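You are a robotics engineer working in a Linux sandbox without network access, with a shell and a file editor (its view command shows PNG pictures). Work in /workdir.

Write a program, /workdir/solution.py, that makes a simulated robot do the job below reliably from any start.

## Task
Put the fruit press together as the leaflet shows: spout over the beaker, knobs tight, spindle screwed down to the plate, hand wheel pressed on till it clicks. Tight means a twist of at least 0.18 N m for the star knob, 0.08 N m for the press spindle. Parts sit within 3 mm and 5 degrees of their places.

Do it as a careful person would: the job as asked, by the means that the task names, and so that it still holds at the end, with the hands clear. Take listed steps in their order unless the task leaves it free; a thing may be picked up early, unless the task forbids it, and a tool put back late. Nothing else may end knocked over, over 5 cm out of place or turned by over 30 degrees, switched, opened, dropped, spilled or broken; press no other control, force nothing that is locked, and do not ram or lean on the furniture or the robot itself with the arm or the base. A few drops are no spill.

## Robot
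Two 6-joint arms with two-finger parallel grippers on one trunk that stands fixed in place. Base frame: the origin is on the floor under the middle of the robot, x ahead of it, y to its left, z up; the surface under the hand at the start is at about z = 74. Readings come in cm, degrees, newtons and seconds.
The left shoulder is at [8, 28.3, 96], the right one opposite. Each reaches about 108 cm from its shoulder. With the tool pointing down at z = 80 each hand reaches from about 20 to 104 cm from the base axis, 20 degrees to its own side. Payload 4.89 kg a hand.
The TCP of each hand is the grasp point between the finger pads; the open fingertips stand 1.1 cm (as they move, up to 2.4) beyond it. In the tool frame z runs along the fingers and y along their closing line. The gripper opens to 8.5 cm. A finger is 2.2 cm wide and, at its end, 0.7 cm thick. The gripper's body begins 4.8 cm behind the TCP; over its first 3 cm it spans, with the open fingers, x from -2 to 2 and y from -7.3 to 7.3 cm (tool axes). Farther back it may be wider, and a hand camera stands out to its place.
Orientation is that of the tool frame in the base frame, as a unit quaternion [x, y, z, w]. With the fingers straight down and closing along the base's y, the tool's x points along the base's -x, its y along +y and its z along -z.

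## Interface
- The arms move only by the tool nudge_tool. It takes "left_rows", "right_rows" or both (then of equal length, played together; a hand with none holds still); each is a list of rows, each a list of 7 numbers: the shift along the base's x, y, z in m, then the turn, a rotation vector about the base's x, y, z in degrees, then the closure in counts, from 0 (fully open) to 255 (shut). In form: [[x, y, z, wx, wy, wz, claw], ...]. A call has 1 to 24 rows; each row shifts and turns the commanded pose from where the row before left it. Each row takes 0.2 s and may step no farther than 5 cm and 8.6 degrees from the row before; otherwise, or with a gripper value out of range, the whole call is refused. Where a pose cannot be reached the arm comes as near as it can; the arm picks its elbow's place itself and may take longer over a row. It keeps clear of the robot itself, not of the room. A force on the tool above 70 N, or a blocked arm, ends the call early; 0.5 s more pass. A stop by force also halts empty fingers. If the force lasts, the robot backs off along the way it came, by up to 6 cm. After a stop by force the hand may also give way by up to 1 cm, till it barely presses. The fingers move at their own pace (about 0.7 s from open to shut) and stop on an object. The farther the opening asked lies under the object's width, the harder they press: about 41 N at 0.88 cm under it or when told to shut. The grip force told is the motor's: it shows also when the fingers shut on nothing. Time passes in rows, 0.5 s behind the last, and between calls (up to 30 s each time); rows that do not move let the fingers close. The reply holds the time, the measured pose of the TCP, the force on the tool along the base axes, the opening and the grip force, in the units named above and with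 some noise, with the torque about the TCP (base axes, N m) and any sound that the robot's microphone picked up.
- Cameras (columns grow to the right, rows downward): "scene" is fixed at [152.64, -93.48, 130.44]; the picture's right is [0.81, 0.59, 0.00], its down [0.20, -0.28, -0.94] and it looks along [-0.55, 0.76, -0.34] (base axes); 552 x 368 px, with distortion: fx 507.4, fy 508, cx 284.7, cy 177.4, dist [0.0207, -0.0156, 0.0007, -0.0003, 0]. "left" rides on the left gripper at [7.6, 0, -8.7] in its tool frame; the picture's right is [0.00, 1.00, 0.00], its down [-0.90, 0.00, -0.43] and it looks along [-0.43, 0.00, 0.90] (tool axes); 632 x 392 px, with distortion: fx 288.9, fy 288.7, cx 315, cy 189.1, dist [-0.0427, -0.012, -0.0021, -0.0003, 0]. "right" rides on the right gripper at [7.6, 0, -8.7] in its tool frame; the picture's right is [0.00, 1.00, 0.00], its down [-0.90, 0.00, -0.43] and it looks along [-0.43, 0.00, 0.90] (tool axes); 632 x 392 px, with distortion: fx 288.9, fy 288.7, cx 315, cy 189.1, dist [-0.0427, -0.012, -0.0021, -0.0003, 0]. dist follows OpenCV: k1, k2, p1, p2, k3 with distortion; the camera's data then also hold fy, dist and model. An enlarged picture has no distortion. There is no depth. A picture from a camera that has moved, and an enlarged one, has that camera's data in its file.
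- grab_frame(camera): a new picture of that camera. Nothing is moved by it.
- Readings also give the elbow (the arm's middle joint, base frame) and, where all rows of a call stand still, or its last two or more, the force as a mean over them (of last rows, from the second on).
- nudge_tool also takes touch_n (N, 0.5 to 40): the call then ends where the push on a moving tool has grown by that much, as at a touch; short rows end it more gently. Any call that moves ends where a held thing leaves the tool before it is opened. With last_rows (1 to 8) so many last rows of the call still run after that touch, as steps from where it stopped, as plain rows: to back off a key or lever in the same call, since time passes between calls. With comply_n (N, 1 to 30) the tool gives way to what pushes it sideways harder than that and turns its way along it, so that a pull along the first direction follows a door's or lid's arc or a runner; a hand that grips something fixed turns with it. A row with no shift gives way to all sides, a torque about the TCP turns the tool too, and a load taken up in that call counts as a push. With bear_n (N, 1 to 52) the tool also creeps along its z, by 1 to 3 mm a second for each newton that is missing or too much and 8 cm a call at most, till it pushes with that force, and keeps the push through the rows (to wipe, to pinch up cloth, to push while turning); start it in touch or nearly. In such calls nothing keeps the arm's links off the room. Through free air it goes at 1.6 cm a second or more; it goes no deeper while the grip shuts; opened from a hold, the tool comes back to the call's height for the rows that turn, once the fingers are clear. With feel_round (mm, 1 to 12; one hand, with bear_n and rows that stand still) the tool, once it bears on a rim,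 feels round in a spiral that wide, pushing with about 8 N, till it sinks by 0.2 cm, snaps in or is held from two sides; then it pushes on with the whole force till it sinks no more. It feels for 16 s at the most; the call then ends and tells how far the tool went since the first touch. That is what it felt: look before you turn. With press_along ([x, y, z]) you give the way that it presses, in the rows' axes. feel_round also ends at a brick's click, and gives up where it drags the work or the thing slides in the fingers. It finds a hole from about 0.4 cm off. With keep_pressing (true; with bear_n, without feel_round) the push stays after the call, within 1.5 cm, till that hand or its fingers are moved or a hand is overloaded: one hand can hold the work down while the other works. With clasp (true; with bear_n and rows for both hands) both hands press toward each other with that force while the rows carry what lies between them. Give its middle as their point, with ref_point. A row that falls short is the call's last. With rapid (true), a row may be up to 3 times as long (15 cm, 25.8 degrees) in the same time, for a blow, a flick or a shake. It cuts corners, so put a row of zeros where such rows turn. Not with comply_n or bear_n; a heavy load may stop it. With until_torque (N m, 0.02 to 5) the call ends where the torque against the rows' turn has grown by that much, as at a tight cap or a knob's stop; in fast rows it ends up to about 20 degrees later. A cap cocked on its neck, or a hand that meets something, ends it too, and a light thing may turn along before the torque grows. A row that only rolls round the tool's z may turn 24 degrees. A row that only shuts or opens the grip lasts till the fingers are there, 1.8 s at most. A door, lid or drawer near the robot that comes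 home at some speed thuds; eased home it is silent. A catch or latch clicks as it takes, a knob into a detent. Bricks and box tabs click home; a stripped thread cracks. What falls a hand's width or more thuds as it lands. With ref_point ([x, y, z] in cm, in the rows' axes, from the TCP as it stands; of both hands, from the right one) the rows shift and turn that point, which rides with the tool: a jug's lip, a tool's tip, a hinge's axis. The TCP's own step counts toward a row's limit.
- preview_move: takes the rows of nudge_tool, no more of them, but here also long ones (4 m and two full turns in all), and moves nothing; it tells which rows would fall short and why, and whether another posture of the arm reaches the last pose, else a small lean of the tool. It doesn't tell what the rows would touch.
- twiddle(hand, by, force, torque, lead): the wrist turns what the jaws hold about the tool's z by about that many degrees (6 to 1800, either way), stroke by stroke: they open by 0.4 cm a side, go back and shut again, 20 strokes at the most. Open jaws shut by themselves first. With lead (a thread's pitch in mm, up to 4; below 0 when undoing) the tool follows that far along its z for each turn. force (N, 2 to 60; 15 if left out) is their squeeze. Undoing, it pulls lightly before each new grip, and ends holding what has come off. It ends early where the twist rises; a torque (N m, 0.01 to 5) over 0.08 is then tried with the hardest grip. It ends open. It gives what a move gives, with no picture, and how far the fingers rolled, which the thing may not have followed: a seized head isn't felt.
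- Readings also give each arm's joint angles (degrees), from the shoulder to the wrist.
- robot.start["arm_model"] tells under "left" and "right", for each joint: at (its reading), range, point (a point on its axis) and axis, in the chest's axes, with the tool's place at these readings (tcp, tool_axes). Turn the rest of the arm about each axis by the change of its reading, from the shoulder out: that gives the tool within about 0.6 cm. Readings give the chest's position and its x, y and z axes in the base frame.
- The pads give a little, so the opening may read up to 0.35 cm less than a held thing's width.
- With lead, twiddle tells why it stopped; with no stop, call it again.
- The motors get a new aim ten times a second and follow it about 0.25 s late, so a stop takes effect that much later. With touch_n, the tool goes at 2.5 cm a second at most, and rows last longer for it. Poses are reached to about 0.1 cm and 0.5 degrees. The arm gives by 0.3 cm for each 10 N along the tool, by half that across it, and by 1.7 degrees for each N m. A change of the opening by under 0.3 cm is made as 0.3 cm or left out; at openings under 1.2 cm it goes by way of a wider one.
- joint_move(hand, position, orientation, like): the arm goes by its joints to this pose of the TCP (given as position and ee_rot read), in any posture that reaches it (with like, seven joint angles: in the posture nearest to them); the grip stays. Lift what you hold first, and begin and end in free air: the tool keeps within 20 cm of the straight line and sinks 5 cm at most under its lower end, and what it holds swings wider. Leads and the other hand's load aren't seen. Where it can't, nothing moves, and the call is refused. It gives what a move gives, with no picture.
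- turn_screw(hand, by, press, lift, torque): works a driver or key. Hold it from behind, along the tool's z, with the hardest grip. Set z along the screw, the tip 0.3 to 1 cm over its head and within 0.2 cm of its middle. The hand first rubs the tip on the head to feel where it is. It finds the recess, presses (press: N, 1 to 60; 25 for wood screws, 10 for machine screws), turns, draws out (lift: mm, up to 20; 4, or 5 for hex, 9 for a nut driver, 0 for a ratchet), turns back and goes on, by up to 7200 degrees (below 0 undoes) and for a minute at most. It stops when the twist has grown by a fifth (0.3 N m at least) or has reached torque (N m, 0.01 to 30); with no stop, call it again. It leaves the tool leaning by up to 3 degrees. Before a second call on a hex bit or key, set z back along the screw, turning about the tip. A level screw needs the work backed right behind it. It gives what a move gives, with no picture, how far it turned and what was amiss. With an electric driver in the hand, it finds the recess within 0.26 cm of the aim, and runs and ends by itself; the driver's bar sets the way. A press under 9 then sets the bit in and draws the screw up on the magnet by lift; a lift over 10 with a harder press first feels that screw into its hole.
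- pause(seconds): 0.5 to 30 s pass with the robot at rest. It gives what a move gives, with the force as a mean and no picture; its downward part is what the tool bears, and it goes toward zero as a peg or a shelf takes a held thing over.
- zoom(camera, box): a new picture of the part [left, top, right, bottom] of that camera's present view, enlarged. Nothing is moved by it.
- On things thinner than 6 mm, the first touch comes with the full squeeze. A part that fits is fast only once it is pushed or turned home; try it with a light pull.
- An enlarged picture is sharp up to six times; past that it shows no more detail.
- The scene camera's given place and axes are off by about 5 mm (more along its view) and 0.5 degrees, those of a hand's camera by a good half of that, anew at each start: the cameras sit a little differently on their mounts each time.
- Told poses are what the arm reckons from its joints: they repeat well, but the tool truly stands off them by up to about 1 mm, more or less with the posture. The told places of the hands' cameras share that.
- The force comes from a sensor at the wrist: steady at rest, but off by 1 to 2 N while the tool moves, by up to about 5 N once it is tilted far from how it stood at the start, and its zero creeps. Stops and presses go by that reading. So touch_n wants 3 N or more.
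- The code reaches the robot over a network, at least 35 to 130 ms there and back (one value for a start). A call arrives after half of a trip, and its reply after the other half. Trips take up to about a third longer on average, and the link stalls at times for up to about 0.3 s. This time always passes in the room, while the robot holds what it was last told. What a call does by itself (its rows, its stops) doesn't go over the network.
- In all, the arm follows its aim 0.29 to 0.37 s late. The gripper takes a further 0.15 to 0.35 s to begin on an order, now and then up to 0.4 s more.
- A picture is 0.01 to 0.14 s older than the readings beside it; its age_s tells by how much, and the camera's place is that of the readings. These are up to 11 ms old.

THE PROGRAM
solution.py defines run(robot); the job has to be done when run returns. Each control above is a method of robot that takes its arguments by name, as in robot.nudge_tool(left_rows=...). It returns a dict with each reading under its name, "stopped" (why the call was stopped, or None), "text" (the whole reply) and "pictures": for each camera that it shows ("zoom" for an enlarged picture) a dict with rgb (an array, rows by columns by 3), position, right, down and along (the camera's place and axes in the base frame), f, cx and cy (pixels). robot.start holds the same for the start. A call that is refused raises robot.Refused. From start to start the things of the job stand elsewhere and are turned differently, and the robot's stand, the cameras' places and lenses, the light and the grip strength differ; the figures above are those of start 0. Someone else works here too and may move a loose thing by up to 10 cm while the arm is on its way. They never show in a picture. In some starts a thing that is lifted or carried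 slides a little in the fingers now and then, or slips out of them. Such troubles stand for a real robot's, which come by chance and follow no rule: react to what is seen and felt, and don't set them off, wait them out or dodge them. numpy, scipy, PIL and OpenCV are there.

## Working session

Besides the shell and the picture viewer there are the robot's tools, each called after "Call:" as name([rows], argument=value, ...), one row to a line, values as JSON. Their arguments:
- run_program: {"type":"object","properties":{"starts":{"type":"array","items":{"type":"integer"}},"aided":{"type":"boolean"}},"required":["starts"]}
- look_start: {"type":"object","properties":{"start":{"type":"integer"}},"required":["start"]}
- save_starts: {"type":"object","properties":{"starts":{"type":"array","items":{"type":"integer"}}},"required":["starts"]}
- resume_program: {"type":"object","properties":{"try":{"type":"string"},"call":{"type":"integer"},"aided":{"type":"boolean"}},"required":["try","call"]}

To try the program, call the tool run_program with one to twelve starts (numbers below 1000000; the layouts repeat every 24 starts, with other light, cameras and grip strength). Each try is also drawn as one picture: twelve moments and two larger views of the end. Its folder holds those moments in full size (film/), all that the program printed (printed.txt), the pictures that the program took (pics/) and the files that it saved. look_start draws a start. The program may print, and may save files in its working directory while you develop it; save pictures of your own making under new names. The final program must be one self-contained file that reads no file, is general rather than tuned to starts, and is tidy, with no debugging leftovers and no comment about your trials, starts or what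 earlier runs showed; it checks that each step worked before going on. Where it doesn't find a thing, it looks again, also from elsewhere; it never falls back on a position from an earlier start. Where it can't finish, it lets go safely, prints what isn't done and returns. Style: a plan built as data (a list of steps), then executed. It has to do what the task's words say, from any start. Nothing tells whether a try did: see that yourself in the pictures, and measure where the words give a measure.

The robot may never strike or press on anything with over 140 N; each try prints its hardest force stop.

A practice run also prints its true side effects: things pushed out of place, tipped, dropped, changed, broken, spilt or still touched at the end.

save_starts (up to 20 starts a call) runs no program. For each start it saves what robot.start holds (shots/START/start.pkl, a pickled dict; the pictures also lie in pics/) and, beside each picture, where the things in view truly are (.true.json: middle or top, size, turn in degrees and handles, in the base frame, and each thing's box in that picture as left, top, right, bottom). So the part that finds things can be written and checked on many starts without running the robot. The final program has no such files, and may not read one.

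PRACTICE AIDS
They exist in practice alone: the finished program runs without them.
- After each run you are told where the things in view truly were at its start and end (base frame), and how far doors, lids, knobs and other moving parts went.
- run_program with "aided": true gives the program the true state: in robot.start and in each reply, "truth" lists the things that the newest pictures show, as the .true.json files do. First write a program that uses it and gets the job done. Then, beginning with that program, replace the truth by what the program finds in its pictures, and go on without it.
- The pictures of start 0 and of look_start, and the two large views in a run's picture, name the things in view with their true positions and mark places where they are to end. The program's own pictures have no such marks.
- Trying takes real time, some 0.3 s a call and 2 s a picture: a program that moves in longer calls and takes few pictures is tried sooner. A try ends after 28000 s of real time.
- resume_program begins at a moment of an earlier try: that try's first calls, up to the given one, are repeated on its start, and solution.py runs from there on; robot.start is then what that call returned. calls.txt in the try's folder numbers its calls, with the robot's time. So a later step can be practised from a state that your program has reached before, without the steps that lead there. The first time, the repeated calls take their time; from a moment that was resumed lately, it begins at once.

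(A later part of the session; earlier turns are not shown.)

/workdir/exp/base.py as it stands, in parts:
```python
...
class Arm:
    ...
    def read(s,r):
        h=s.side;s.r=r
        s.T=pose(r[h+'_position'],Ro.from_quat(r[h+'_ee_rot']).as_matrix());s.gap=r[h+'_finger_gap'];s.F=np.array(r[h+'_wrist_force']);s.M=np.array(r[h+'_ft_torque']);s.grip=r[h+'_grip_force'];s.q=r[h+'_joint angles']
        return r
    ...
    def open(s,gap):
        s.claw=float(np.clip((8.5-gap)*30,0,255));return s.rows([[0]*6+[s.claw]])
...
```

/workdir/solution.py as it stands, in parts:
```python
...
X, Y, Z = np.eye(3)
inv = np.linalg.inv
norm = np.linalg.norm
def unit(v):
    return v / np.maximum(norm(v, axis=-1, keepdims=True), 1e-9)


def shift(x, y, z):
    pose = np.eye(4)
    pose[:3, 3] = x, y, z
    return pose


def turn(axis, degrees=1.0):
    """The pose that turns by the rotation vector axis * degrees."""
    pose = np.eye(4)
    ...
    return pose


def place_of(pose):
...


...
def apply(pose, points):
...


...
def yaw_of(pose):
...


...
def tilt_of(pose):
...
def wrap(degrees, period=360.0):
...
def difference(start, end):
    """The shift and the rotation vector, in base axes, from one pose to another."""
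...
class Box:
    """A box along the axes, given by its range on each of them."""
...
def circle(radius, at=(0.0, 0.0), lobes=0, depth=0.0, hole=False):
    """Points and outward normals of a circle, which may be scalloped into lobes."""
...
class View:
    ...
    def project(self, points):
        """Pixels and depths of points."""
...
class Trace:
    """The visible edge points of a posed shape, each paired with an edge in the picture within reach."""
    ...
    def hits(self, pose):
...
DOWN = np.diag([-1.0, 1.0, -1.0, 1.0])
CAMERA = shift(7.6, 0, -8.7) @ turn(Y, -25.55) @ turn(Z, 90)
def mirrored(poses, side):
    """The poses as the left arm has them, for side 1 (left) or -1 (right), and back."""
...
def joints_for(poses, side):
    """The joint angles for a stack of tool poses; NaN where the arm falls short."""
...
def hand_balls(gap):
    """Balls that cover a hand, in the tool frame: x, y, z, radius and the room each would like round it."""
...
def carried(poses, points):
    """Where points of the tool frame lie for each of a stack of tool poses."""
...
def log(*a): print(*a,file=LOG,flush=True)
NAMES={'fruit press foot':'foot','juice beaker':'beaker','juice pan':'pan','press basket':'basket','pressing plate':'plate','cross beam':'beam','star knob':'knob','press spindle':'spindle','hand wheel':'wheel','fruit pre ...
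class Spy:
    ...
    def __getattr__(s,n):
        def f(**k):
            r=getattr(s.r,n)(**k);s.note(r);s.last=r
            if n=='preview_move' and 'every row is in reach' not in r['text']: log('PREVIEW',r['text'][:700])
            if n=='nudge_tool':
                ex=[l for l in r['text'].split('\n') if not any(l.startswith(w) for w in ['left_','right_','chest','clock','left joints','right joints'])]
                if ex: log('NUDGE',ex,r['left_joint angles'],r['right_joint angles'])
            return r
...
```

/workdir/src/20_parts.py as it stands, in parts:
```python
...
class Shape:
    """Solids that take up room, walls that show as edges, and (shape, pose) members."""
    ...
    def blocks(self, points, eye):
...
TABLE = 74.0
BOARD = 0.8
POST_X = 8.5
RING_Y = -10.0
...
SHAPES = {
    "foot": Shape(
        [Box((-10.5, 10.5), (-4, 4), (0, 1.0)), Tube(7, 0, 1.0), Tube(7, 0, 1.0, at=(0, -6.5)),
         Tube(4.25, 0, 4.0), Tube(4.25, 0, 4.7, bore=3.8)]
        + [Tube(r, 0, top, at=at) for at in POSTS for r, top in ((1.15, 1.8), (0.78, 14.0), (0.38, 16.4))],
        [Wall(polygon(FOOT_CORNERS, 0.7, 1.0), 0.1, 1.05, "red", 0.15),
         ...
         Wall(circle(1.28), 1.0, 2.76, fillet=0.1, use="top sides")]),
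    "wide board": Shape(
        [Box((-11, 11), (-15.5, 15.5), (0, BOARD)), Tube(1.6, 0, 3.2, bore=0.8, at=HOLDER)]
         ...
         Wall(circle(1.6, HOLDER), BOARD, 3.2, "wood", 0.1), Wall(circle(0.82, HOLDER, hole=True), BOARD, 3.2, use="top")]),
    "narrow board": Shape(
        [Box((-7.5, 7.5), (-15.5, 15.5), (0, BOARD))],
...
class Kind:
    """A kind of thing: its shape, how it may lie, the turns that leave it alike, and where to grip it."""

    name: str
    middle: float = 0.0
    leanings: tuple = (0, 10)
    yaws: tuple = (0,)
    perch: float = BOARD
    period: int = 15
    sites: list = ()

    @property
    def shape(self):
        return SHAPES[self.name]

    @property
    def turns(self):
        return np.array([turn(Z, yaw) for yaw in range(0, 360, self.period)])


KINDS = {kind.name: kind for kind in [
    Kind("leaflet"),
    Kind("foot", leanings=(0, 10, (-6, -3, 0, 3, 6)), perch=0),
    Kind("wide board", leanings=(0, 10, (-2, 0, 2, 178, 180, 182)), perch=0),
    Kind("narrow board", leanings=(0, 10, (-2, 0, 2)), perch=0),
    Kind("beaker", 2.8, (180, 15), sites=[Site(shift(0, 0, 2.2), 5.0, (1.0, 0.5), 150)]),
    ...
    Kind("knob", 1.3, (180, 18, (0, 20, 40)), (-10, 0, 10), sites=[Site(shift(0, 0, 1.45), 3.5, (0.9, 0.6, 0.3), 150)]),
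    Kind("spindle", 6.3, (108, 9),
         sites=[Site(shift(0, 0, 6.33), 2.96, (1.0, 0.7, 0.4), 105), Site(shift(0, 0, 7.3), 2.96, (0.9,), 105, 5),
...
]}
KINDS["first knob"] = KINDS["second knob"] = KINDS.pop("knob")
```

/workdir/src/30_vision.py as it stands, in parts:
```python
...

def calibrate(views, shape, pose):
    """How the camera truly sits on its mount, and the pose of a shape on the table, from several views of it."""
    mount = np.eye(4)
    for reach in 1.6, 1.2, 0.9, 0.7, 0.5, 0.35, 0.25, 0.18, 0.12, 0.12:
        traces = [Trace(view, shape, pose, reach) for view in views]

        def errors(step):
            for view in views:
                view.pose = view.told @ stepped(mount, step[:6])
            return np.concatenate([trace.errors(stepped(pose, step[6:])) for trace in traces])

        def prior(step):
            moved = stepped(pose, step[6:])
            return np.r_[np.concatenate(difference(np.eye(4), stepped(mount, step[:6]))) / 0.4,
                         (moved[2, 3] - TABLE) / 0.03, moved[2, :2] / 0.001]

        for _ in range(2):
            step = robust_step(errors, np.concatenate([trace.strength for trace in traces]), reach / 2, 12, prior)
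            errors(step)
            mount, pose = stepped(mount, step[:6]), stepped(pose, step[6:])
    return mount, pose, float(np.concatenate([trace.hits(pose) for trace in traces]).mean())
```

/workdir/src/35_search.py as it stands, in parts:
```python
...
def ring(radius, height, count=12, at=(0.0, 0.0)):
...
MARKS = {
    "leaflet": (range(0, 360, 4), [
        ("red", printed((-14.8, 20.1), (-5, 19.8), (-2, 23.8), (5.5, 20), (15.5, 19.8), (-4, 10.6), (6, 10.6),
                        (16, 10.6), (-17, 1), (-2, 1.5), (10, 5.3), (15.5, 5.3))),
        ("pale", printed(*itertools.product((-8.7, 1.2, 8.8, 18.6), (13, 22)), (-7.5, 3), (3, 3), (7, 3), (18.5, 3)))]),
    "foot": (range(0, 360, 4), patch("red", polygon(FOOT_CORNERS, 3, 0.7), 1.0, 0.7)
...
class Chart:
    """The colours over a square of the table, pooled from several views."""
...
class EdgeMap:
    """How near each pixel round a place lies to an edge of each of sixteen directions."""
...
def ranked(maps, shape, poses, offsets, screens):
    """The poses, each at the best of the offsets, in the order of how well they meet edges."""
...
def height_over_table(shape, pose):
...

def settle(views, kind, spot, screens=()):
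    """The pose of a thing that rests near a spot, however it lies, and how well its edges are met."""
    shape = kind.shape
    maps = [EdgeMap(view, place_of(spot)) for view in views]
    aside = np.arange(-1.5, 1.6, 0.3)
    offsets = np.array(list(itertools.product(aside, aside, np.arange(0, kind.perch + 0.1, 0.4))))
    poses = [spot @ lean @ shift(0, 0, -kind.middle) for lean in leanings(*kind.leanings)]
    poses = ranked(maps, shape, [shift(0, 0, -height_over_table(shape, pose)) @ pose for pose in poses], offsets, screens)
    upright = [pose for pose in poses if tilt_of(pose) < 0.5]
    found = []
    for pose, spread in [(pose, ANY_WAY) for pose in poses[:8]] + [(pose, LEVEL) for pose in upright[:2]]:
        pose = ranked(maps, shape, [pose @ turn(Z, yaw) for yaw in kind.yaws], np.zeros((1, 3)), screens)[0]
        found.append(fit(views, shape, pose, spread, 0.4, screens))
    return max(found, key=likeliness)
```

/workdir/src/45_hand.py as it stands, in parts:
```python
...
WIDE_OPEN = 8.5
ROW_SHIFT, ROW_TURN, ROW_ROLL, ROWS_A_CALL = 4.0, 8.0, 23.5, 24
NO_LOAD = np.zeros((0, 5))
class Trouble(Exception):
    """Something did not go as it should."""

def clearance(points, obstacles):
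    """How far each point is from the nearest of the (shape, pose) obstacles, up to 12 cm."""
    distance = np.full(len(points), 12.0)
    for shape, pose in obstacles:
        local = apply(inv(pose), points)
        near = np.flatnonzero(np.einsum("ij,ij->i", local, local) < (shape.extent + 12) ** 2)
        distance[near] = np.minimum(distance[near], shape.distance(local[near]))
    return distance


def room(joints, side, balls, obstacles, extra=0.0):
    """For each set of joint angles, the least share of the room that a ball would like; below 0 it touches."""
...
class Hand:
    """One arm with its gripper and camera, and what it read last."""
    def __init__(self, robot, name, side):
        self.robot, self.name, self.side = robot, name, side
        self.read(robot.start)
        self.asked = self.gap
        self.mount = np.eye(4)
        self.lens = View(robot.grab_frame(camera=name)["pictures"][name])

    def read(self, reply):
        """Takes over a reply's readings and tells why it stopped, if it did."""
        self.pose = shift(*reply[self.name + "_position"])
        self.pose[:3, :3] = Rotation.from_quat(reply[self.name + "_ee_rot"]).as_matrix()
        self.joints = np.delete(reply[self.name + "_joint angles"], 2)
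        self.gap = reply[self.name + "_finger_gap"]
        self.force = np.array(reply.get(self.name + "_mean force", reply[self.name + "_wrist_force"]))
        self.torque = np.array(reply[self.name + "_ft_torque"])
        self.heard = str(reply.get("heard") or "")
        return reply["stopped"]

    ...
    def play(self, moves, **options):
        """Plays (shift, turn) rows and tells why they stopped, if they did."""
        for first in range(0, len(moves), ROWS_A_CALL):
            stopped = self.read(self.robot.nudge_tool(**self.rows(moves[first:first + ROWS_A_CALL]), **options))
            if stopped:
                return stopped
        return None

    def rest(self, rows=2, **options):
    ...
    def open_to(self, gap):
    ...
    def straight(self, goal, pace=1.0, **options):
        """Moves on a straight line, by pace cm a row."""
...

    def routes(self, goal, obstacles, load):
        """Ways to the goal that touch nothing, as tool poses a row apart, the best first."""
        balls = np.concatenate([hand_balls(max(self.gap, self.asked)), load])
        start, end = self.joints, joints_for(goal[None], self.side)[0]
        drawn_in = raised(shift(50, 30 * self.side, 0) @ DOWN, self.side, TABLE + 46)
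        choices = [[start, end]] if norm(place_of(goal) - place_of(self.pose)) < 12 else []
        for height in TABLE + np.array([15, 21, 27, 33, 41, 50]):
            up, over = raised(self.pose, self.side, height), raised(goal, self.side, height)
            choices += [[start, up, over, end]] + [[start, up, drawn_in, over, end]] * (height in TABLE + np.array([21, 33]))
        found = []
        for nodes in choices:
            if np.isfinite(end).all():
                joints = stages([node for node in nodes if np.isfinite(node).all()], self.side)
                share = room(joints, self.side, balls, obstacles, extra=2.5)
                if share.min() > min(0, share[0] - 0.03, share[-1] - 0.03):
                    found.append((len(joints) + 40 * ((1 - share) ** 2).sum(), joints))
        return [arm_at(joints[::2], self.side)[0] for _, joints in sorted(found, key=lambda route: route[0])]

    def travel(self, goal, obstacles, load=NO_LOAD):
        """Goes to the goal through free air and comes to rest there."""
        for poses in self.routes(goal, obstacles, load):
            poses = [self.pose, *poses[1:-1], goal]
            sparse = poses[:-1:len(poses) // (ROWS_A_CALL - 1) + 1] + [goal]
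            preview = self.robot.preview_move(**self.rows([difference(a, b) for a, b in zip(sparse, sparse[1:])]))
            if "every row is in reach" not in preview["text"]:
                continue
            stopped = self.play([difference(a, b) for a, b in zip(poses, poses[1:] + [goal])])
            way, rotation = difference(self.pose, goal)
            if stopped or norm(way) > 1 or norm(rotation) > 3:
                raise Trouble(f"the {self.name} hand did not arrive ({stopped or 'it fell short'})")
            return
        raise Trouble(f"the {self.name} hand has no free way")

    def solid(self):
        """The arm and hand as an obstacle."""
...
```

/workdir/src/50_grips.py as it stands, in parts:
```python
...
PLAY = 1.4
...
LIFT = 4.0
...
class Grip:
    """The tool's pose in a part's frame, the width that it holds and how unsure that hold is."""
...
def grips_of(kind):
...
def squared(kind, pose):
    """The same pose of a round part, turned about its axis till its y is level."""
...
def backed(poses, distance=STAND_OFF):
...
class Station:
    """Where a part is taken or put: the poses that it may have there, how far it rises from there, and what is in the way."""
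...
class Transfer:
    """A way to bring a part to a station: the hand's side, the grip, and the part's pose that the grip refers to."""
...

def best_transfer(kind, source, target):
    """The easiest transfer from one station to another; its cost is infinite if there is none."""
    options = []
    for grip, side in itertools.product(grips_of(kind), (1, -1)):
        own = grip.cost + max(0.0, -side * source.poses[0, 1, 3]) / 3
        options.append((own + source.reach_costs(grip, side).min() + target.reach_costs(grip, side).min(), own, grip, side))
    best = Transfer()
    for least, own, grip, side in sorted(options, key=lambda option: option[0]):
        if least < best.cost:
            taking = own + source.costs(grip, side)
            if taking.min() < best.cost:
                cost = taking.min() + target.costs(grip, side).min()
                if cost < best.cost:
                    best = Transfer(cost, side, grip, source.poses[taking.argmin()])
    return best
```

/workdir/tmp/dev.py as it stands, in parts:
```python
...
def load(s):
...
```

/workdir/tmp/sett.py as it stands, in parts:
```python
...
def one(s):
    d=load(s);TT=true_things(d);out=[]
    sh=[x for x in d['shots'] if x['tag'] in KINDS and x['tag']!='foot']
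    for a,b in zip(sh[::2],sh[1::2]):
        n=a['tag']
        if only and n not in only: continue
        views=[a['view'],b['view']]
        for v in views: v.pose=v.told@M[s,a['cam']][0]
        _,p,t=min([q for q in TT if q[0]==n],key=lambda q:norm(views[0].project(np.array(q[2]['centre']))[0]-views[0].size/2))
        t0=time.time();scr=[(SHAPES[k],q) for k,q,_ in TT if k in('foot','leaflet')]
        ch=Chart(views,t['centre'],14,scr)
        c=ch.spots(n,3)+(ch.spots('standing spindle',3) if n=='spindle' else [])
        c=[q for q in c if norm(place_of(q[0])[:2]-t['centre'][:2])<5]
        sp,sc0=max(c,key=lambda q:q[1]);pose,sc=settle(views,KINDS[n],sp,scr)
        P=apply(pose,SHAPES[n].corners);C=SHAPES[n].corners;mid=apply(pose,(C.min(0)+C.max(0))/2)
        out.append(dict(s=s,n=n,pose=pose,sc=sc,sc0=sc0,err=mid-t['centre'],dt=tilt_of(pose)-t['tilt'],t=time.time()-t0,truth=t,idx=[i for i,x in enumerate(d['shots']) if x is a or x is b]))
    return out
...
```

```bash
cd /workdir; cat > src/60_bench.py <<'E'

# ---------------------------------------------------------------- keeping track of the table

LOOKOUT = shift(*place_of(CAMERA)) @ turn(Y, -15)
BOARDS = ("wide board", "narrow board")
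PARTS = ("pan", "basket", "plate", "beam", "wheel", "spindle", "first knob", "second knob", "beaker")
ON_THE_TABLE = (0.5, 0.5, 0.03, 0.02, 0.02, 3)
NEAR_BY = (0.4, 0.4, 0.05, 0.5, 0.5, 3)
CAMERA_DOUBT = (0.15, 0.15, 0.08, 0.15, 0.15, 0.2)

# Rounds of looks over the table, as the left camera's x, y, lean and roll; the right camera mirrors them.
SURVEYS = [[(68, 2, 8, 90), (68, 44, -8, -90)], [(45, 8, 8, 90), (78, 28, -3, -90)]]


def gazing(point, distance, bearing, slant, roll):
    """The tool pose whose camera looks at a point from a distance."""
    return shift(*point) @ turn(Z, bearing) @ turn(Y, slant) @ turn(Z, roll) @ shift(0, 0, distance) @ DOWN @ inv(LOOKOUT)


def overhead(side, x, y, lean, roll):
    return mirrored(shift(x, y, TABLE + 58) @ turn(X, lean) @ turn(Z, roll) @ DOWN @ shift(*-place_of(CAMERA)), side)


def middle_of(shape, pose):
    return apply(pose, shape.corners).mean(0)


class Bench:
    """The hands, and what their cameras have shown: the places of things, and the parts' poses on the foot."""

    def __init__(self, robot):
        self.hands = {1: Hand(robot, "left", 1), -1: Hand(robot, "right", -1)}
        self.places, self.fitted = {}, {}
        self.calibrated = False

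    def shape_of(self, name):
        shape = KINDS[name].shape
        if name == "foot":
            return Shape(shape.solids, shape.walls, [(KINDS[part].shape, pose) for part, pose in self.fitted.items()])
        return shape

    def things(self, but=()):
        return [(self.shape_of(name), pose) for name, pose in self.places.items() if name not in but]

    def obstacles(self, but=()):
        """The things, the table, and whatever may stand low on either side of the work."""
        lane = abs(self.places["wide board"][1, 3]) + 34 if "wide board" in self.places else 54
        furniture = [Box((-99, 199), (-199, 199), (0, TABLE))]
        furniture += [Box((-99, 199), (side * lane, side * 199), (0, TABLE + 30)) for side in self.hands]
        return [(Shape(furniture), np.eye(4)), *self.things(but)]

    def travel(self, hand, goal):
        hand.travel(goal, [*self.obstacles(), self.hands[-hand.side].solid()])

    def go_to_best(self, hand, poses, costs):
        """Goes to the cheapest pose that has a free way to it and tells which that is."""
        for index in np.argsort(costs)[:8]:
            if np.isfinite(costs[index]):
                try:
                    self.travel(hand, poses[index])
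                    return index
                except NoWay:
                    continue
        raise NoWay(f"the {hand.name} hand cannot get where it is needed")

    def view_costs(self, hand, poses, name, point):
        """How awkward it is to look at a thing from each pose, and the joint angles there."""
        joints = joints_for(poses, hand.side)
        costs, reached = np.full(len(poses), np.inf), np.isfinite(joints[:, 0])
        if reached.any():
            obstacles = [*self.obstacles(), self.hands[-hand.side].solid()]
            share = room(joints[reached], hand.side, hand_balls(WIDE_OPEN), obstacles, extra=2.5)
            costs[reached] = np.where(share > 0.3, 30 * (1 - share), np.inf)
        eyes = carried(poses, place_of(CAMERA)[None])[:, 0]
        for aside in ring(2.5, 0, 4):
            costs += 20 * Shape(members=self.things([name])).blocks(np.tile(point + aside, (len(eyes), 1)), eyes)
        return costs, np.nan_to_num(joints)

    def park(self, hand):
        """Brings a hand to its own side, where it is out of the way and sees the press."""
        if not hand.parked:
            foot = place_of(self.places["foot"])
            poses = np.array([gazing(foot + 12 * Z, distance, hand.side * bearing, 56, roll)
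                              for distance in (54, 60) for bearing in range(90, 140, 10) for roll in (150, 180, 210)])
            costs, _ = self.view_costs(hand, poses, "foot", foot + 5 * Z)
            hand.asked = WIDE_OPEN
            self.go_to_best(hand, poses, costs + np.arange(len(poses)) / 10)
            hand.parked = True

    def look_round(self, hand, name, point, radius, distance, count):
        """Enlarged views of a ball round the point, from directions and with rolls that differ."""
        self.park(self.hands[-hand.side])
        hand.asked = WIDE_OPEN
        angles = itertools.product(range(0, 360, 30), (12, 25, 38), range(0, 360, 45))
        poses = np.array([gazing(point, distance, *each) for each in angles])
        costs, joints = self.view_costs(hand, poses, name, point)
        ways = unit(carried(poses, place_of(CAMERA)[None])[:, 0] - point)
        views = []
        for _ in range(count):
            index = self.go_to_best(hand, poses, costs + np.abs(joints - hand.joints).max(1) / 8)
            views.append(hand.picture(point, radius))
            costs += 60 * np.exp(-(norm(ways - ways[index], axis=1) / 0.55) ** 2)
            costs += 20 * (count - 2) * np.exp(-((joints[:, 5] - joints[index, 5]) / 80) ** 2)
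        return views

    def survey(self, stations):
        """Views of the whole table from above, each with the hand that took it."""
        views = []
        for hand in sorted(self.hands.values(), key=lambda hand: hand.side * hand.pose[1, 3]):
            hand.asked = WIDE_OPEN
            if "leaflet" not in self.places and hand.pose[2, 3] < TABLE + 44:
                hand.straight(shift(0, 0, TABLE + 44 - hand.pose[2, 3]) @ hand.pose, ROW_SHIFT)
            if hand.side * hand.pose[1, 3] < 30:
                self.travel(hand, overhead(hand.side, *stations[-1]))
        for hand, station in itertools.product(self.hands.values(), stations):
            self.travel(hand, overhead(hand.side, *station))
            views += [(hand, hand.picture(np.array([x, 23 * hand.side, TABLE]), 24)) for x in (47, 90)]
        return views

    def locate(self, name, views):
        """Finds one of the large things in views from afar."""
        kind, screens = KINDS[name], self.things(PARTS)
        spots = Chart(views, (70, 0), 52, screens).spots(name, 3)
        if kind.shape.walls:
            spots = [settle(views, kind, spot, screens, self.shape_of(name)) for spot, _ in spots]
        pose, score = max(spots, key=likeliness)
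        if score > 0.35:
            self.places[name] = shift(*place_of(pose)[:2], TABLE) @ turn(Z, yaw_of(pose))

    def calibrate_cameras(self):
        for hand in self.hands.values():
            foot = self.places["foot"]
            views = self.look_round(hand, "foot", apply(foot, np.array([0, -2, 4])), 14, 34, 5)
            mount, pose, score = calibrate(views, self.shape_of("foot"), foot)
            if score < 0.4:
                del self.places["foot"]
                raise Trouble("the foot is not where it was seen")
            hand.mount, self.places["foot"] = mount, pose
        self.calibrated = True

    def taken(self, point):
        """Whether a place on the table is that of a part already found."""
        return any(norm((middle_of(shape, pose) - point)[:2]) < 2 or shape.distance(apply(inv(pose), point + 1.5 * Z[None]))[0] < 0.3
                   for shape, pose in self.things(["leaflet", "foot", *BOARDS]))

    def likely_spots(self, chart, kind):
        spots = [spot for marks in MARKS if marks.endswith(kind.name) for spot in chart.spots(marks, 6)]
        return [pose for pose, score in sorted(spots, key=likeliness, reverse=True)
                if score > 0.1 and not self.taken(place_of(pose))]

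    def inspect(self, name, point):
        """Looks closely for a part near a point and tells whether it is there."""
        kind = KINDS[name]
        hand = self.hands[1 if point[1] > 0 else -1]
        try:
            views = self.look_round(hand, name, point + 2 * Z, max(8.0, kind.shape.extent + 1), 28, 2)
        except NoWay:
            return False
        screens = self.things(BOARDS)
        for spot in self.likely_spots(Chart(views, point, 14), kind):
            if norm(place_of(spot)[:2] - point[:2]) < 5:
                pose, score = settle(views, kind, spot, screens, kind.shape)
                if score > 0.5:
                    self.places[name] = squared(kind, pose)
                    return True
        return False

    def still_there(self, name, views, within):
        """Whether the views show a thing where it was last seen."""
        known = self.places[name]
        pose, score = fit(views, self.shape_of(name), known, NEAR_BY, 0.5, self.things([name]))
        way, rotation = difference(known, pose)
        return score > 0.3 and norm(way) < within and norm(rotation) < 12 * within

    def take_stock(self, needed):
        """Looks over the table for all that is missing or has moved, till the needed things are found."""
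        for stations in SURVEYS:
            taken_by = self.survey(stations)
            views = [view for _, view in taken_by]
            for name in ("foot", *BOARDS, *PARTS):
                if name in self.places and not self.still_there(name, views, 0.5):
                    del self.places[name]
            for name in ("leaflet", "foot", *BOARDS):
                if name not in self.places:
                    self.locate(name, views)
            if "foot" not in self.places:
                continue
            if not self.calibrated:
                self.calibrate_cameras()
                for hand, view in taken_by:
                    view.pose = view.told @ hand.mount
                for name in self.places.keys() & BOARDS:
                    self.places[name] = fit(views, SHAPES[name], self.places[name], ON_THE_TABLE, 0.8, self.things([name]))[0]
            chart = Chart(views, (70, 0), 52, self.things(["foot", *BOARDS, *PARTS]))
            for name in PARTS:
                if name not in self.places and name not in self.fitted:
                    any(self.inspect(name, place_of(spot)) for spot in self.likely_spots(chart, KINDS[name])[:3])
            if all(name in self.places for name in needed):
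                return
        raise Trouble(f"found no {', '.join(name for name in ('foot', *needed) if name not in self.places)}")

    def watch(self, hand, name, guess):
        """Both cameras' views of a part at the press, each set right by the press itself."""
        other, press = self.hands[-hand.side], self.shape_of("foot")
        screens = [(KINDS[name].shape, guess), *self.things(["foot"])]
        hand.rest(1)
        views = [hand.picture(), other.picture((2 * place_of(guess) + place_of(self.places["foot"]) + 6 * Z) / 3, 13)]
        views[1].screens.append(hand.solid())
        foot, score = fit(views, press, self.places["foot"], ON_THE_TABLE, 0.7, screens)
        if score < 0.35:
            raise Moved("foot")
        self.places["foot"] = foot = shift(*place_of(foot)[:2], TABLE) @ turn(Z, yaw_of(foot))
        for view in views:
            view.pose = foot @ inv(fit([view], press, foot, CAMERA_DOUBT, 0.3, screens)[0]) @ view.pose
        return views

    def free_spots(self, name):
        """Points on flat, free ground between the things where a part has room to be put down."""
        radius = norm(KINDS[name].shape.corners[:, :2], axis=1).max()
        foot, spots = place_of(self.places["foot"]), []
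        boards = [(SHAPES[board], self.places[board]) for board in BOARDS if board in self.places]
        known = np.concatenate([apply(pose, shape.corners) for shape, pose in self.things(["leaflet"])])
        hull = cv2.convexHull(known[:, :2].astype(np.float32))
        for x, y in itertools.product(foot[0] + np.arange(-24, 25, 2), np.arange(-36, 37, 2)):
            on_board = clearance(ring(min(radius, 4.5) + 1, TABLE + BOARD / 2, at=(x, y)), boards) < 0
            point = np.array([x, y, TABLE + BOARD * on_board[0]])
            free = clearance(point[None] + Z, self.things([name, *BOARDS]))[0]
            over = clearance(np.concatenate([ring(r, TABLE + 1.5, 24, (x, y)) for r in np.arange(0, radius + 2.5, 0.7)]), boards)
            if on_board.all() == on_board.any() and free > radius + 2 and over.min() > 0.3 \
                    and cv2.pointPolygonTest(hull, (float(x), float(y)), True) > 2:
                spots.append((min(free - radius, 6), point))
        return [point for _, point in sorted(spots, key=lambda spot: -spot[0])]

E
cat > src/70_job.py <<'E'

# ---------------------------------------------------------------- handling parts

IN_HAND = (0.6, 0.2, 0.4, 1, 8, 1)
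RELAY_COST = 10


def nearest_alike(kind, goal, pose):
    """The goal, turned about its axis as near to the pose as the part's symmetry allows."""
    yaw = yaw_of(inv(goal) @ pose)
    return goal @ turn(Z, yaw if kind.period < 180 else yaw - wrap(yaw, kind.period))


class Fitter(Bench):
    """Takes parts up and puts them down."""

    def __init__(self, robot):
        super().__init__(robot)
        self.hand = self.held = self.grip = None
        self.shunned = []

    def station(self, name, pose, rise=LIFT, watched=False):
        return Station(pose @ KINDS[name].turns, rise, self.obstacles([name]), self.shunned, watched)

    def resting_stations(self, name, near):
        """Places and ways to put a part down, spread over the free ground."""
        kind, points = KINDS[name], []
        for point in self.free_spots(name):
            if all(norm(point - other) > 7 for other in points):
                points.append(point)
        for point in sorted(points, key=lambda point: norm(point - near))[:6]:
            for tilt in kind.rests:
                for yaw in range(0, 360 if tilt else kind.period, 60):
                    pose = shift(*point) @ turn(Z, yaw) @ turn(Y, tilt) @ shift(0, 0, -middle_of(kind.shape, np.eye(4))[2])
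                    yield self.station(name, shift(0, 0, point[2] - TABLE - height_over_table(kind.shape, pose)) @ pose)

    def fetch(self, name, target):
        """Takes a part with a grip that suits the target, putting it down and taking it anew where that is easier."""
        kind = KINDS[name]
        for _ in range(3):
            if name not in self.places:
                self.take_stock([name])
            source = self.station(name, self.places[name])
            best, relay = best_transfer(kind, source, target), None
            least = best.cost
            if least > 2 * RELAY_COST:
                for station in self.resting_stations(name, (place_of(source.poses[0]) + place_of(target.poses[0])) / 2):
                    first = best_transfer(kind, source, station, least - RELAY_COST)
                    cost = RELAY_COST + first.cost + best_transfer(kind, station, target, least - RELAY_COST - first.cost).cost
                    if cost < least:
                        least, best, relay = cost, first, station
            if not best.grip:
                del self.places[name]
                raise Trouble(f"the {name} cannot be gripped as it lies")
            self.pick(name, best)
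            if not relay:
                return
            self.put_down([relay])
        raise Trouble(f"no grip on the {name} suits its place")

    def pick(self, name, transfer):
        hand, grip, shape = self.hands[transfer.side], transfer.grip, KINDS[name].shape
        tool = transfer.pose @ grip.pose
        self.shunned.append((hand.side, tool))
        self.park(self.hands[-hand.side])
        hand.asked = grip.width + PLAY
        self.travel(hand, backed(tool))
        if not self.still_there(name, [hand.picture()], 0.45):
            raise Moved(name)
        hand.reach_in(tool)
        hand.open_to(0)
        del self.places[name]
        self.hand, self.held = hand, name
        self.hold(grip)
        if not hand.holds(grip.width):
            self.let_go()
            raise Trouble(f"the fingers missed the {name}")
        hand.straight(shift(0, 0, LIFT) @ hand.pose)
        self.check_hold()
        self.shunned.pop()

    def hold(self, grip):
        corners = apply(inv(grip.pose), KINDS[self.held].shape.corners)
        self.grip = grip
        self.hand.load = np.array([(*corner, 0.1, 0.6) for corner in corners[::len(corners) // 80 + 1]])

    def check_hold(self):
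        if not self.hand.holds(self.grip.width):
            raise Trouble(f"the {self.held} left the fingers")

    def let_go(self):
        self.held, self.hand.load = None, NO_LOAD
        self.hand.open_to(max(self.grip.width, self.hand.gap) + PLAY)
        self.hand.straight(backed(self.hand.pose), 1.5)

    def carry(self, stations):
        """Brings the held part over the handiest pose of the stations and tells that pose."""
        poses = np.concatenate([station.poses for station in stations])
        costs = np.concatenate([station.costs(self.grip, self.hand.side) for station in stations])
        self.park(self.hands[-self.hand.side])
        index = self.go_to_best(self.hand, shift(0, 0, stations[0].rise) @ poses @ self.grip.pose, costs)
        self.check_hold()
        return poses[index]

    def put_down(self, stations):
        name = self.held
        if not stations:
            raise Trouble(f"there is no room to put the {name} down")
        pose = self.carry(stations)
        self.hand.straight(shift(0, 0, -1) @ pose @ self.grip.pose, 0.3, touch_n=4)
        self.let_go()
        self.inspect(name, np.r_[middle_of(KINDS[name].shape, pose)[:2], TABLE])

    def measure_hold(self):
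        """Sees how the held part lies in the fingers and over the press, and tells its pose."""
        hand, shape = self.hand, KINDS[self.held].shape
        guess = hand.pose @ inv(self.grip.pose)
        views, screens = self.watch(hand, self.held, guess), self.things()
        self.check_hold()
        pads = hand.pose @ shift(0, 0, 1.5)
        pivoted = [pads @ turn(Y, angle) @ inv(pads) @ guess for angle in range(-24, 25, 4)]
        slid = np.array([x * hand.pose[:3, 0] + z * hand.pose[:3, 2] for x, z in itertools.product(np.arange(-1.2, 1.3, 0.2), repeat=2)])
        guesses = ranked([EdgeMap(view, place_of(guess)) for view in views], shape, pivoted, slid, screens)[:3]
        found = [fit(views, shape, pose, IN_HAND, 0.4, screens, hand.pose) for pose in (guess, *guesses)]
        pose, score = max(found, key=lambda pair: pair[1] + 0.04 * (pair is found[0]))
        if score < 0.35:
            raise Trouble(f"the {self.held} is not seen in the fingers as it should lie")
        self.hold(Grip(inv(pose) @ hand.pose, self.grip.width))
        return pose

    def recover(self, trouble):
        """Frees the hands after a trouble, so that the step can begin anew."""
        if self.held:
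            self.hand.rest(4)
            if not self.hand.holds(self.grip.width):
                self.held, self.hand.load = None, NO_LOAD
        for hand in self.hands.values():
            if hand.way_out is not None and not self.held:
                hand.open_to(hand.gap + PLAY * (hand.asked < hand.gap - 0.1))
                hand.straight(hand.way_out, touch_n=10)
        if self.held:
            self.put_down(list(self.resting_stations(self.held, place_of(self.hand.pose))))
        if isinstance(trouble, Moved):
            self.places.pop(trouble.name, None)
        if "foot" not in self.places and self.calibrated:
            self.take_stock([])


# ---------------------------------------------------------------- the steps

@dataclass
class Find:
    """Find the foot and all parts."""

    def __str__(self):
        return "find the parts"

    def do(self, fitter):
        fitter.take_stock(PARTS)


@dataclass
class Fit:
    """Set a part at its place on the foot, coming from rise above it. It may catch on something from entry above it."""

    part: str
    at: tuple
    entry: float
    rise: float
    centred_on: str = None

    def __str__(self):
        return f"fit the {self.part}"

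    def seat(self, fitter):
        aside = place_of(fitter.fitted[self.centred_on]) * [1, 1, 0] if self.centred_on else 0 * Z
        return fitter.places["foot"] @ shift(*(self.at + aside))

    def do(self, fitter):
        fitter.fetch(self.part, fitter.station(self.part, self.seat(fitter), self.rise, watched=True))
        fitter.carry([fitter.station(self.part, self.seat(fitter), self.rise, watched=True)])
        self.line_up(fitter)
        if not any(self.lower(fitter) for _ in range(3)):
            raise Trouble(f"the {self.part} does not go in")
        pose = fitter.hand.pose @ inv(fitter.grip.pose)
        fitter.let_go()
        self.check(fitter, pose)

    def line_up(self, fitter):
        """Brings the part, as it is seen, just over its seat. Tells the tool's pose at the seat, and by how much it was off."""
        pose = fitter.measure_hold()
        hand, home = fitter.hand, nearest_alike(KINDS[self.part], self.seat(fitter), pose)
        off = norm((place_of(home) - place_of(pose))[:2]) + tilt_of(pose) / 20
        height = pose[2, 3] - home[2, 3]
        if height > self.entry + 2:
            hand.straight(shift(0, 0, height) @ home @ fitter.grip.pose)
        hand.straight(shift(0, 0, self.entry + 0.8) @ home @ fitter.grip.pose, touch_n=6)
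        return home @ fitter.grip.pose, off

    def lower(self, fitter):
        """Lowers the part into its seat, feeling for it if it catches, and tells whether it is in."""
        hand = fitter.hand
        for _ in range(3):
            home, off = self.line_up(fitter)
            if off < 0.25:
                break
        hand.straight(shift(0, 0, -0.5) @ home, 0.2, touch_n=4)
        if hand.pose[2, 3] > home[2, 3] + 0.3:
            hand.rest(2, bear_n=8, feel_round=4, press_along=[0, 0, -1])
        fitter.check_hold()
        if hand.pose[2, 3] > home[2, 3] + 0.3:
            hand.straight(shift(0, 0, 1) @ hand.pose)
            return False
        return True

    def check(self, fitter, guess):
        kind = KINDS[self.part]
        views = fitter.watch(fitter.hand, self.part, guess)
        seat = nearest_alike(kind, self.seat(fitter), guess)
        found = [fit(views, kind.shape, seat @ turn(Z, yaw), spread, 0.5, fitter.things())
                 for spread in (NEAR_BY, ANY_WAY) for yaw in (-20, 0, 20)]
        pose, score = max(found, key=likeliness)
        way, rotation = difference(nearest_alike(kind, seat, pose), pose)
        if score < 0.4:
            raise Trouble(f"the {self.part} is not seen at its place")
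        if norm(way[:2]) > 0.27 or abs(way[2]) > 0.4 or norm(rotation) > 4:
            fitter.places[self.part] = squared(kind, pose)
            raise Trouble(f"the {self.part} sits {norm(way):.2f} cm and {norm(rotation):.0f} degrees off its place")
        fitter.fitted[self.part] = inv(fitter.places["foot"]) @ pose


PLAN = [
    Find(),
    Fit("beaker", (0, RING_Y, 1.2), entry=0.3, rise=5),
    Fit("pan", (0, 0, 4.3), entry=0.5, rise=14),
    Fit("basket", (0, 0, 5.4), entry=1.6, rise=13),
    Fit("plate", (0, 0, 10.0), entry=2.4, rise=8, centred_on="basket"),
    Fit("beam", (0, 0, 14.0), entry=2.4, rise=6),
    Fit("first knob", (POST_X, 0, 16.1), entry=0.3, rise=3),
    Fit("second knob", (-POST_X, 0, 16.1), entry=0.3, rise=3),
    Fit("spindle", (0, 0, 14.4), entry=1.0, rise=4),
]
ATTEMPTS = 5


def attempt(step, fitter):
    """Does a step, beginning anew after a trouble, and tells whether it got done."""
    trouble = None
    for _ in range(ATTEMPTS):
        try:
            if trouble:
                fitter.recover(trouble)
            step.do(fitter)
            return True
        except Trouble as new_trouble:
            trouble = new_trouble
            print(f"{step}: {trouble}")
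    return False


def run(robot):
    fitter = Fitter(robot)
    for index, step in enumerate(PLAN):
        if not attempt(step, fitter):
            print("Not done:", "; ".join(map(str, PLAN[index:])))
            return
    print("The fruit press is put together.")
E
python - <<'E'
p='src/45_hand.py';s=open(p).read()
s=s.replace('''def clearance(''','''class NoWay(Trouble):
    """A hand cannot get somewhere; it has not moved."""


class Moved(Trouble):
    def __init__(self, name):
        super().__init__(f"the {name} is not where it was seen")
        self.name = name


def clearance(''')
s=s.replace('''        self.mount = np.eye(4)
''','''        self.mount, self.load = np.eye(4), NO_LOAD
        self.parked, self.way_out = False, None
''')
s=s.replace("def routes(self, goal, obstacles, load):","def routes(self, goal, obstacles):").replace("hand_balls(max(self.gap, self.asked)), load]","hand_balls(max(self.gap, self.asked)), self.load]")
s=s.replace("def travel(self, goal, obstacles, load=NO_LOAD):","def travel(self, goal, obstacles):").replace("self.routes(goal, obstacles, load)","self.routes(goal, obstacles)")
s=s.replace('''                continue
            stopped = self.play(''','''                continue
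            self.parked, self.way_out = False, None
            stopped = self.play(''')
s=s.replace('raise Trouble(f"the {self.name} hand has no free way")','raise NoWay(f"the {self.name} hand has no free way")')
s=s.replace('''    def routes(''','''    def reach_in(self, goal):
        """Moves the open fingers round a thing, stopping at a touch."""
        self.way_out = self.pose
        if self.straight(goal, touch_n=4) and norm(place_of(goal) - place_of(self.pose)) > 0.3:
            raise Trouble(f"the {self.name} hand met something")

    def holds(self, width):
        return abs(self.gap - width) < min(0.5, 0.6 * width)

    def routes(''')
open(p,'w').write(s)
p='src/35_search.py';s=open(p).read()
s=s.replace("def settle(views, kind, spot, screens=()):","def settle(views, kind, spot, screens, shape):").replace("    shape = kind.shape\n    maps","    maps")
open(p,'w').write(s)
p='src/50_grips.py';s=open(p).read()
s=s.replace('''def best_transfer(kind, source, target):
    """The easiest transfer from one station to another; its cost is infinite if there is none."""
    options = []
    for grip, side in itertools.product(grips_of(kind), (1, -1)):''','''def best_transfer(kind, source, target, limit=100.0):
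    """The easiest transfer from one station to another; its cost is infinite if there is none under the limit."""
    options = []
    for grip, side in itertools.product(grips_of(kind) if limit > 0 else (), (1, -1)):''')
s=s.replace("if least < best.cost:","if least < limit:").replace("if taking.min() < best.cost:","if taking.min() < limit:").replace('''if cost < best.cost:
                    best = Transfer(cost, side, grip, source.poses[taking.argmin()])''','''if cost < limit:
                    limit, best = cost, Transfer(cost, side, grip, source.poses[taking.argmin()])''')
open(p,'w').write(s)
p='src/70_job.py';s=open(p).read()
s=s.replace("least = best.cost\n","least = min(best.cost, 100)\n")
open(p,'w').write(s)
p='src/20_parts.py';s=open(p).read()
s=s.replace("    sites: list = ()\n","    rests: tuple = (0,)\n    sites: list = ()\n").replace('Kind("spindle", 6.3, (108, 9),','Kind("spindle", 6.3, (108, 9), rests=(81,),')
open(p,'w').write(s)
s=open('tmp/sett.py').read().replace("settle(views,KINDS[n],sp,scr)","settle(views,KINDS[n],sp,scr,KINDS[n].shape)");open('tmp/sett.py','w').write(s)
E
cat > exp/hooks.py <<'E'

# ================= DEV HOOKS
import pickle,time,traceback,glob,os,builtins
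np.set_printoptions(precision=2,suppress=True,linewidth=200)
LOG=open('log.txt','w');CLOCK=[0,0];T0=time.time()
def log(*a): builtins.print(f'[{CLOCK[1]} {CLOCK[0]:.0f}s]',*a,file=LOG,flush=True)
def print(*a): log('PRINT',*a);builtins.print(*[str(x)[:130] for x in a])
TNAMES={'fruit press foot':'foot','juice beaker':'beaker','juice pan':'pan','press basket':'basket','pressing plate':'plate','cross beam':'beam','star knob':'knob','press spindle':'spindle','hand wheel':'wheel','fruit press leaflet':'leaflet','press beam board':'wide board','press basket board':'narrow board'}
MID={'foot':(0,-3.3,8.2),'beaker':(0,0,1.7),'pan':(0,-1.6,1.35),'basket':(0,0,3.5),'plate':(0,0,1.6),'beam':(0,0,.7),'knob':(0,0,1.05),'spindle':(0,0,4.05),'wheel':(0,0,1.4),'wide board':(0,0,1.6),'narrow board':(0,0,.4),'leaflet':(0,0,13.3)}
TRUTH={};SHOTS=[];STATE={}
def ds(p): return f"{place_of(p)} y{yaw_of(p):.1f} t{tilt_of(p):.1f}"
def terr(n,p):
    c=apply(p,np.array(MID[n]))
    if not TRUTH.get(n): return ''
    t=min(TRUTH[n],key=lambda t:norm(c-t['centre']))
    return f"ERR {c-t['centre']} truetilt {t['tilt']}"+(f" dyaw {wrap(yaw_of(p)-t['yaw'],180):.1f}" if n in('foot','pan','beam') else '')
class Spy:
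    def __init__(s,robot): s.r=robot;s.start=robot.start
    def __getattr__(s,n):
        def f(**k):
            r=getattr(s.r,n)(**k);s.last=r;CLOCK[1]+=1;CLOCK[0]=r.get('clock',CLOCK[0])
            new={}
            for t in r.get('truth') or []:
                if t['name'] in TNAMES: new.setdefault(TNAMES[t['name']],[]).append(t)
            TRUTH.update(new)
            if n=='preview_move' and 'every row is in reach' not in r['text']: log('PREVIEW',r['text'][:400])
            if n in('nudge_tool','twiddle'):
                h=k.get('hand') or ('left' if 'left_rows' in k else 'right');o={a:b for a,b in k.items() if 'rows' not in a}
                ex=[l[:230] for l in r['text'].split('\n') if not any(l.startswith(w) for w in ['left_','right_','chest','clock','left joints','right joints'])]
                log('  .',h[0],len(k.get(h+'_rows',[])),o or '',np.array(r[h+'_position']),'g',r[h+'_finger_gap'],round(r[h+'_grip_force']),'F',np.array(r[h+'_wrist_force']),'M',np.array(r[h+'_ft_torque']),'q',r[h+'_joint angles'][3],r[h+'_joint angles'][6],*ex)
            return r
        return f
def name_of(shape): return next((n for n,s in SHAPES.items() if s.walls is shape.walls),'?')
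DEPTH=[0]
def overlay(views,shape,pose,screens,tag):
    ims=[]
    for v in views[:2]:
        im=np.clip(v.rgb,0,255).astype(np.uint8)[...,::-1].copy();t=Trace(v,shape,pose,.1,screens)
        for p,k in zip(v.project(apply(pose,t.points))[0],t.hits(pose)): cv2.circle(im,tuple(int(a) for a in np.round(p*16)),14,(0,255,0) if k>.5 else (255,0,255),-1,cv2.LINE_AA,4)
        ims.append(cv2.resize(im,(int(im.shape[1]*392/im.shape[0]),392)))
    cv2.imwrite(f'o{CLOCK[1]:04d}_{tag}.jpg'.replace(' ','_'),np.hstack(ims))
_fit=fit
def fit(views,shape,guess,spread,farthest,screens=(),axes=np.eye(4)):
    p,s=_fit(views,shape,guess,spread,farthest,screens,axes)
    if not DEPTH[0]:
        n=name_of(shape);log('  fit',n,len(views),'sc %.2f'%s,'moved',*difference(guess,p),terr(n,p))
        k=(CLOCK[1],n)
        if len(views)<3 and s>STATE.get(k,-1) and spread is not CAMERA_DOUBT and (n!='foot' or s<.5): STATE[k]=s;overlay(views,shape,p,screens,n)
    return p,s
_settle=settle
def settle(views,kind,spot,screens,shape,*a):
    DEPTH[0]+=1;p,s=_settle(views,kind,spot,screens,shape,*a);DEPTH[0]-=1;log('  settle',kind.name,'sc %.2f'%s,ds(p),terr(kind.name,p))
    if len(views)<3: overlay(views,shape,p,screens,'settle_'+kind.name)
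    return p,s
_calibrate=calibrate
def calibrate(*a):
    r=_calibrate(*a);log('calibrate',*difference(np.eye(4),r[0]),terr('foot',r[1]),round(r[2],2));return r
def traced(cls,name):
    f=getattr(cls,name)
    def g(self,*a,**k):
        log(name,*[x if isinstance(x,str) else f'cost {x.cost:.1f} side {x.side} pitch {180-tilt_of(x.grip.pose):.0f} w {x.grip.width} gc {x.grip.cost:.1f}' if isinstance(x,Transfer) else '' for x in a]);return f(self,*a,**k)
    setattr(cls,name,g)
for c,ns in ((Bench,'take_stock inspect'),(Fitter,'fetch pick carry put_down let_go recover'),(Fit,'lower check')):
    for n in ns.split():
        if hasattr(c,n): traced(c,n)
_picture=Hand.picture
def picture(self,*a):
    v=_picture(self,*a);p=self.robot.last['pictures']['zoom'];F=STATE['fitter']
    pickle.dump(dict(pic=dict(p,rgb=cv2.imencode('.png',p['rgb'])[1]),cam=self.name,truth=dict(TRUTH),**snapshot(F)),open(f'v{CLOCK[1]:04d}.pkl','wb'));return v
Hand.picture=picture
def snapshot(F):
    return dict(places=dict(F.places),fitted=dict(F.fitted),held=F.held,grip=F.grip and vars(F.grip),side=F.hand and F.hand.side,calibrated=F.calibrated,call=CLOCK[1],clock=CLOCK[0],
                hands={s:{k:v for k,v in vars(h).items() if k not in('robot','lens')} for s,h in F.hands.items()})
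_attempt=attempt
def attempt(step,fitter):
    STATE['fitter']=fitter;fitter.hands[1].read(fitter.hands[1].robot.pause(seconds=0.5))
    log('=====',step,'real %.0f cpu %.0f'%(time.time()-T0,time.process_time()))
    pickle.dump(dict(snapshot(fitter),step=str(step)),open(f"state{CLOCK[1]:04d}.pkl",'wb'))
    return _attempt(step,fitter)
_run=run;_init=Fitter.__init__
def run(robot):
    robot=Spy(robot)
    if robot.start.get('clock',0)>0:
        S=[pickle.load(open(f,'rb')) for f in sorted(glob.glob('/workdir/runs/*/state*.pkl'))[::-1]]
        S=min(S,key=lambda s:abs(s['clock']-robot.start['clock'])+sum(norm(place_of(h['pose'])-robot.start[h['name']+'_position']) for h in s['hands'].values()))
        CLOCK[:]=S['clock'],S['call'];log('RESUME',S['step'],robot.start['clock'])
        del PLAN[:[str(p) for p in PLAN].index(globals().get('FIRST') or S['step'])]
        def init(self,robot):
            _init(self,robot);self.places,self.fitted,self.calibrated=S['places'],S['fitted'],S['calibrated'];self.hand=self.hands.get(S['side'])
            for s,h in self.hands.items(): vars(h).update({k:v for k,v in S['hands'][s].items() if k in('mount','parked','asked')})
        Fitter.__init__=init
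    try: _run(robot)
    except Exception: log(traceback.format_exc());builtins.print(traceback.format_exc()[-400:])
    log('END real %.0f cpu %.0f'%(time.time()-T0,time.process_time()))
E
cat src/*.py exp/hooks.py > solution.py; cd /tmp && python -c "
import sys; sys.path.insert(0,'/workdir'); import solution"; python -m pyflakes /workdir/solution.py 2>&1 | head
```

```text
python3.13: No module named pyflakes
```

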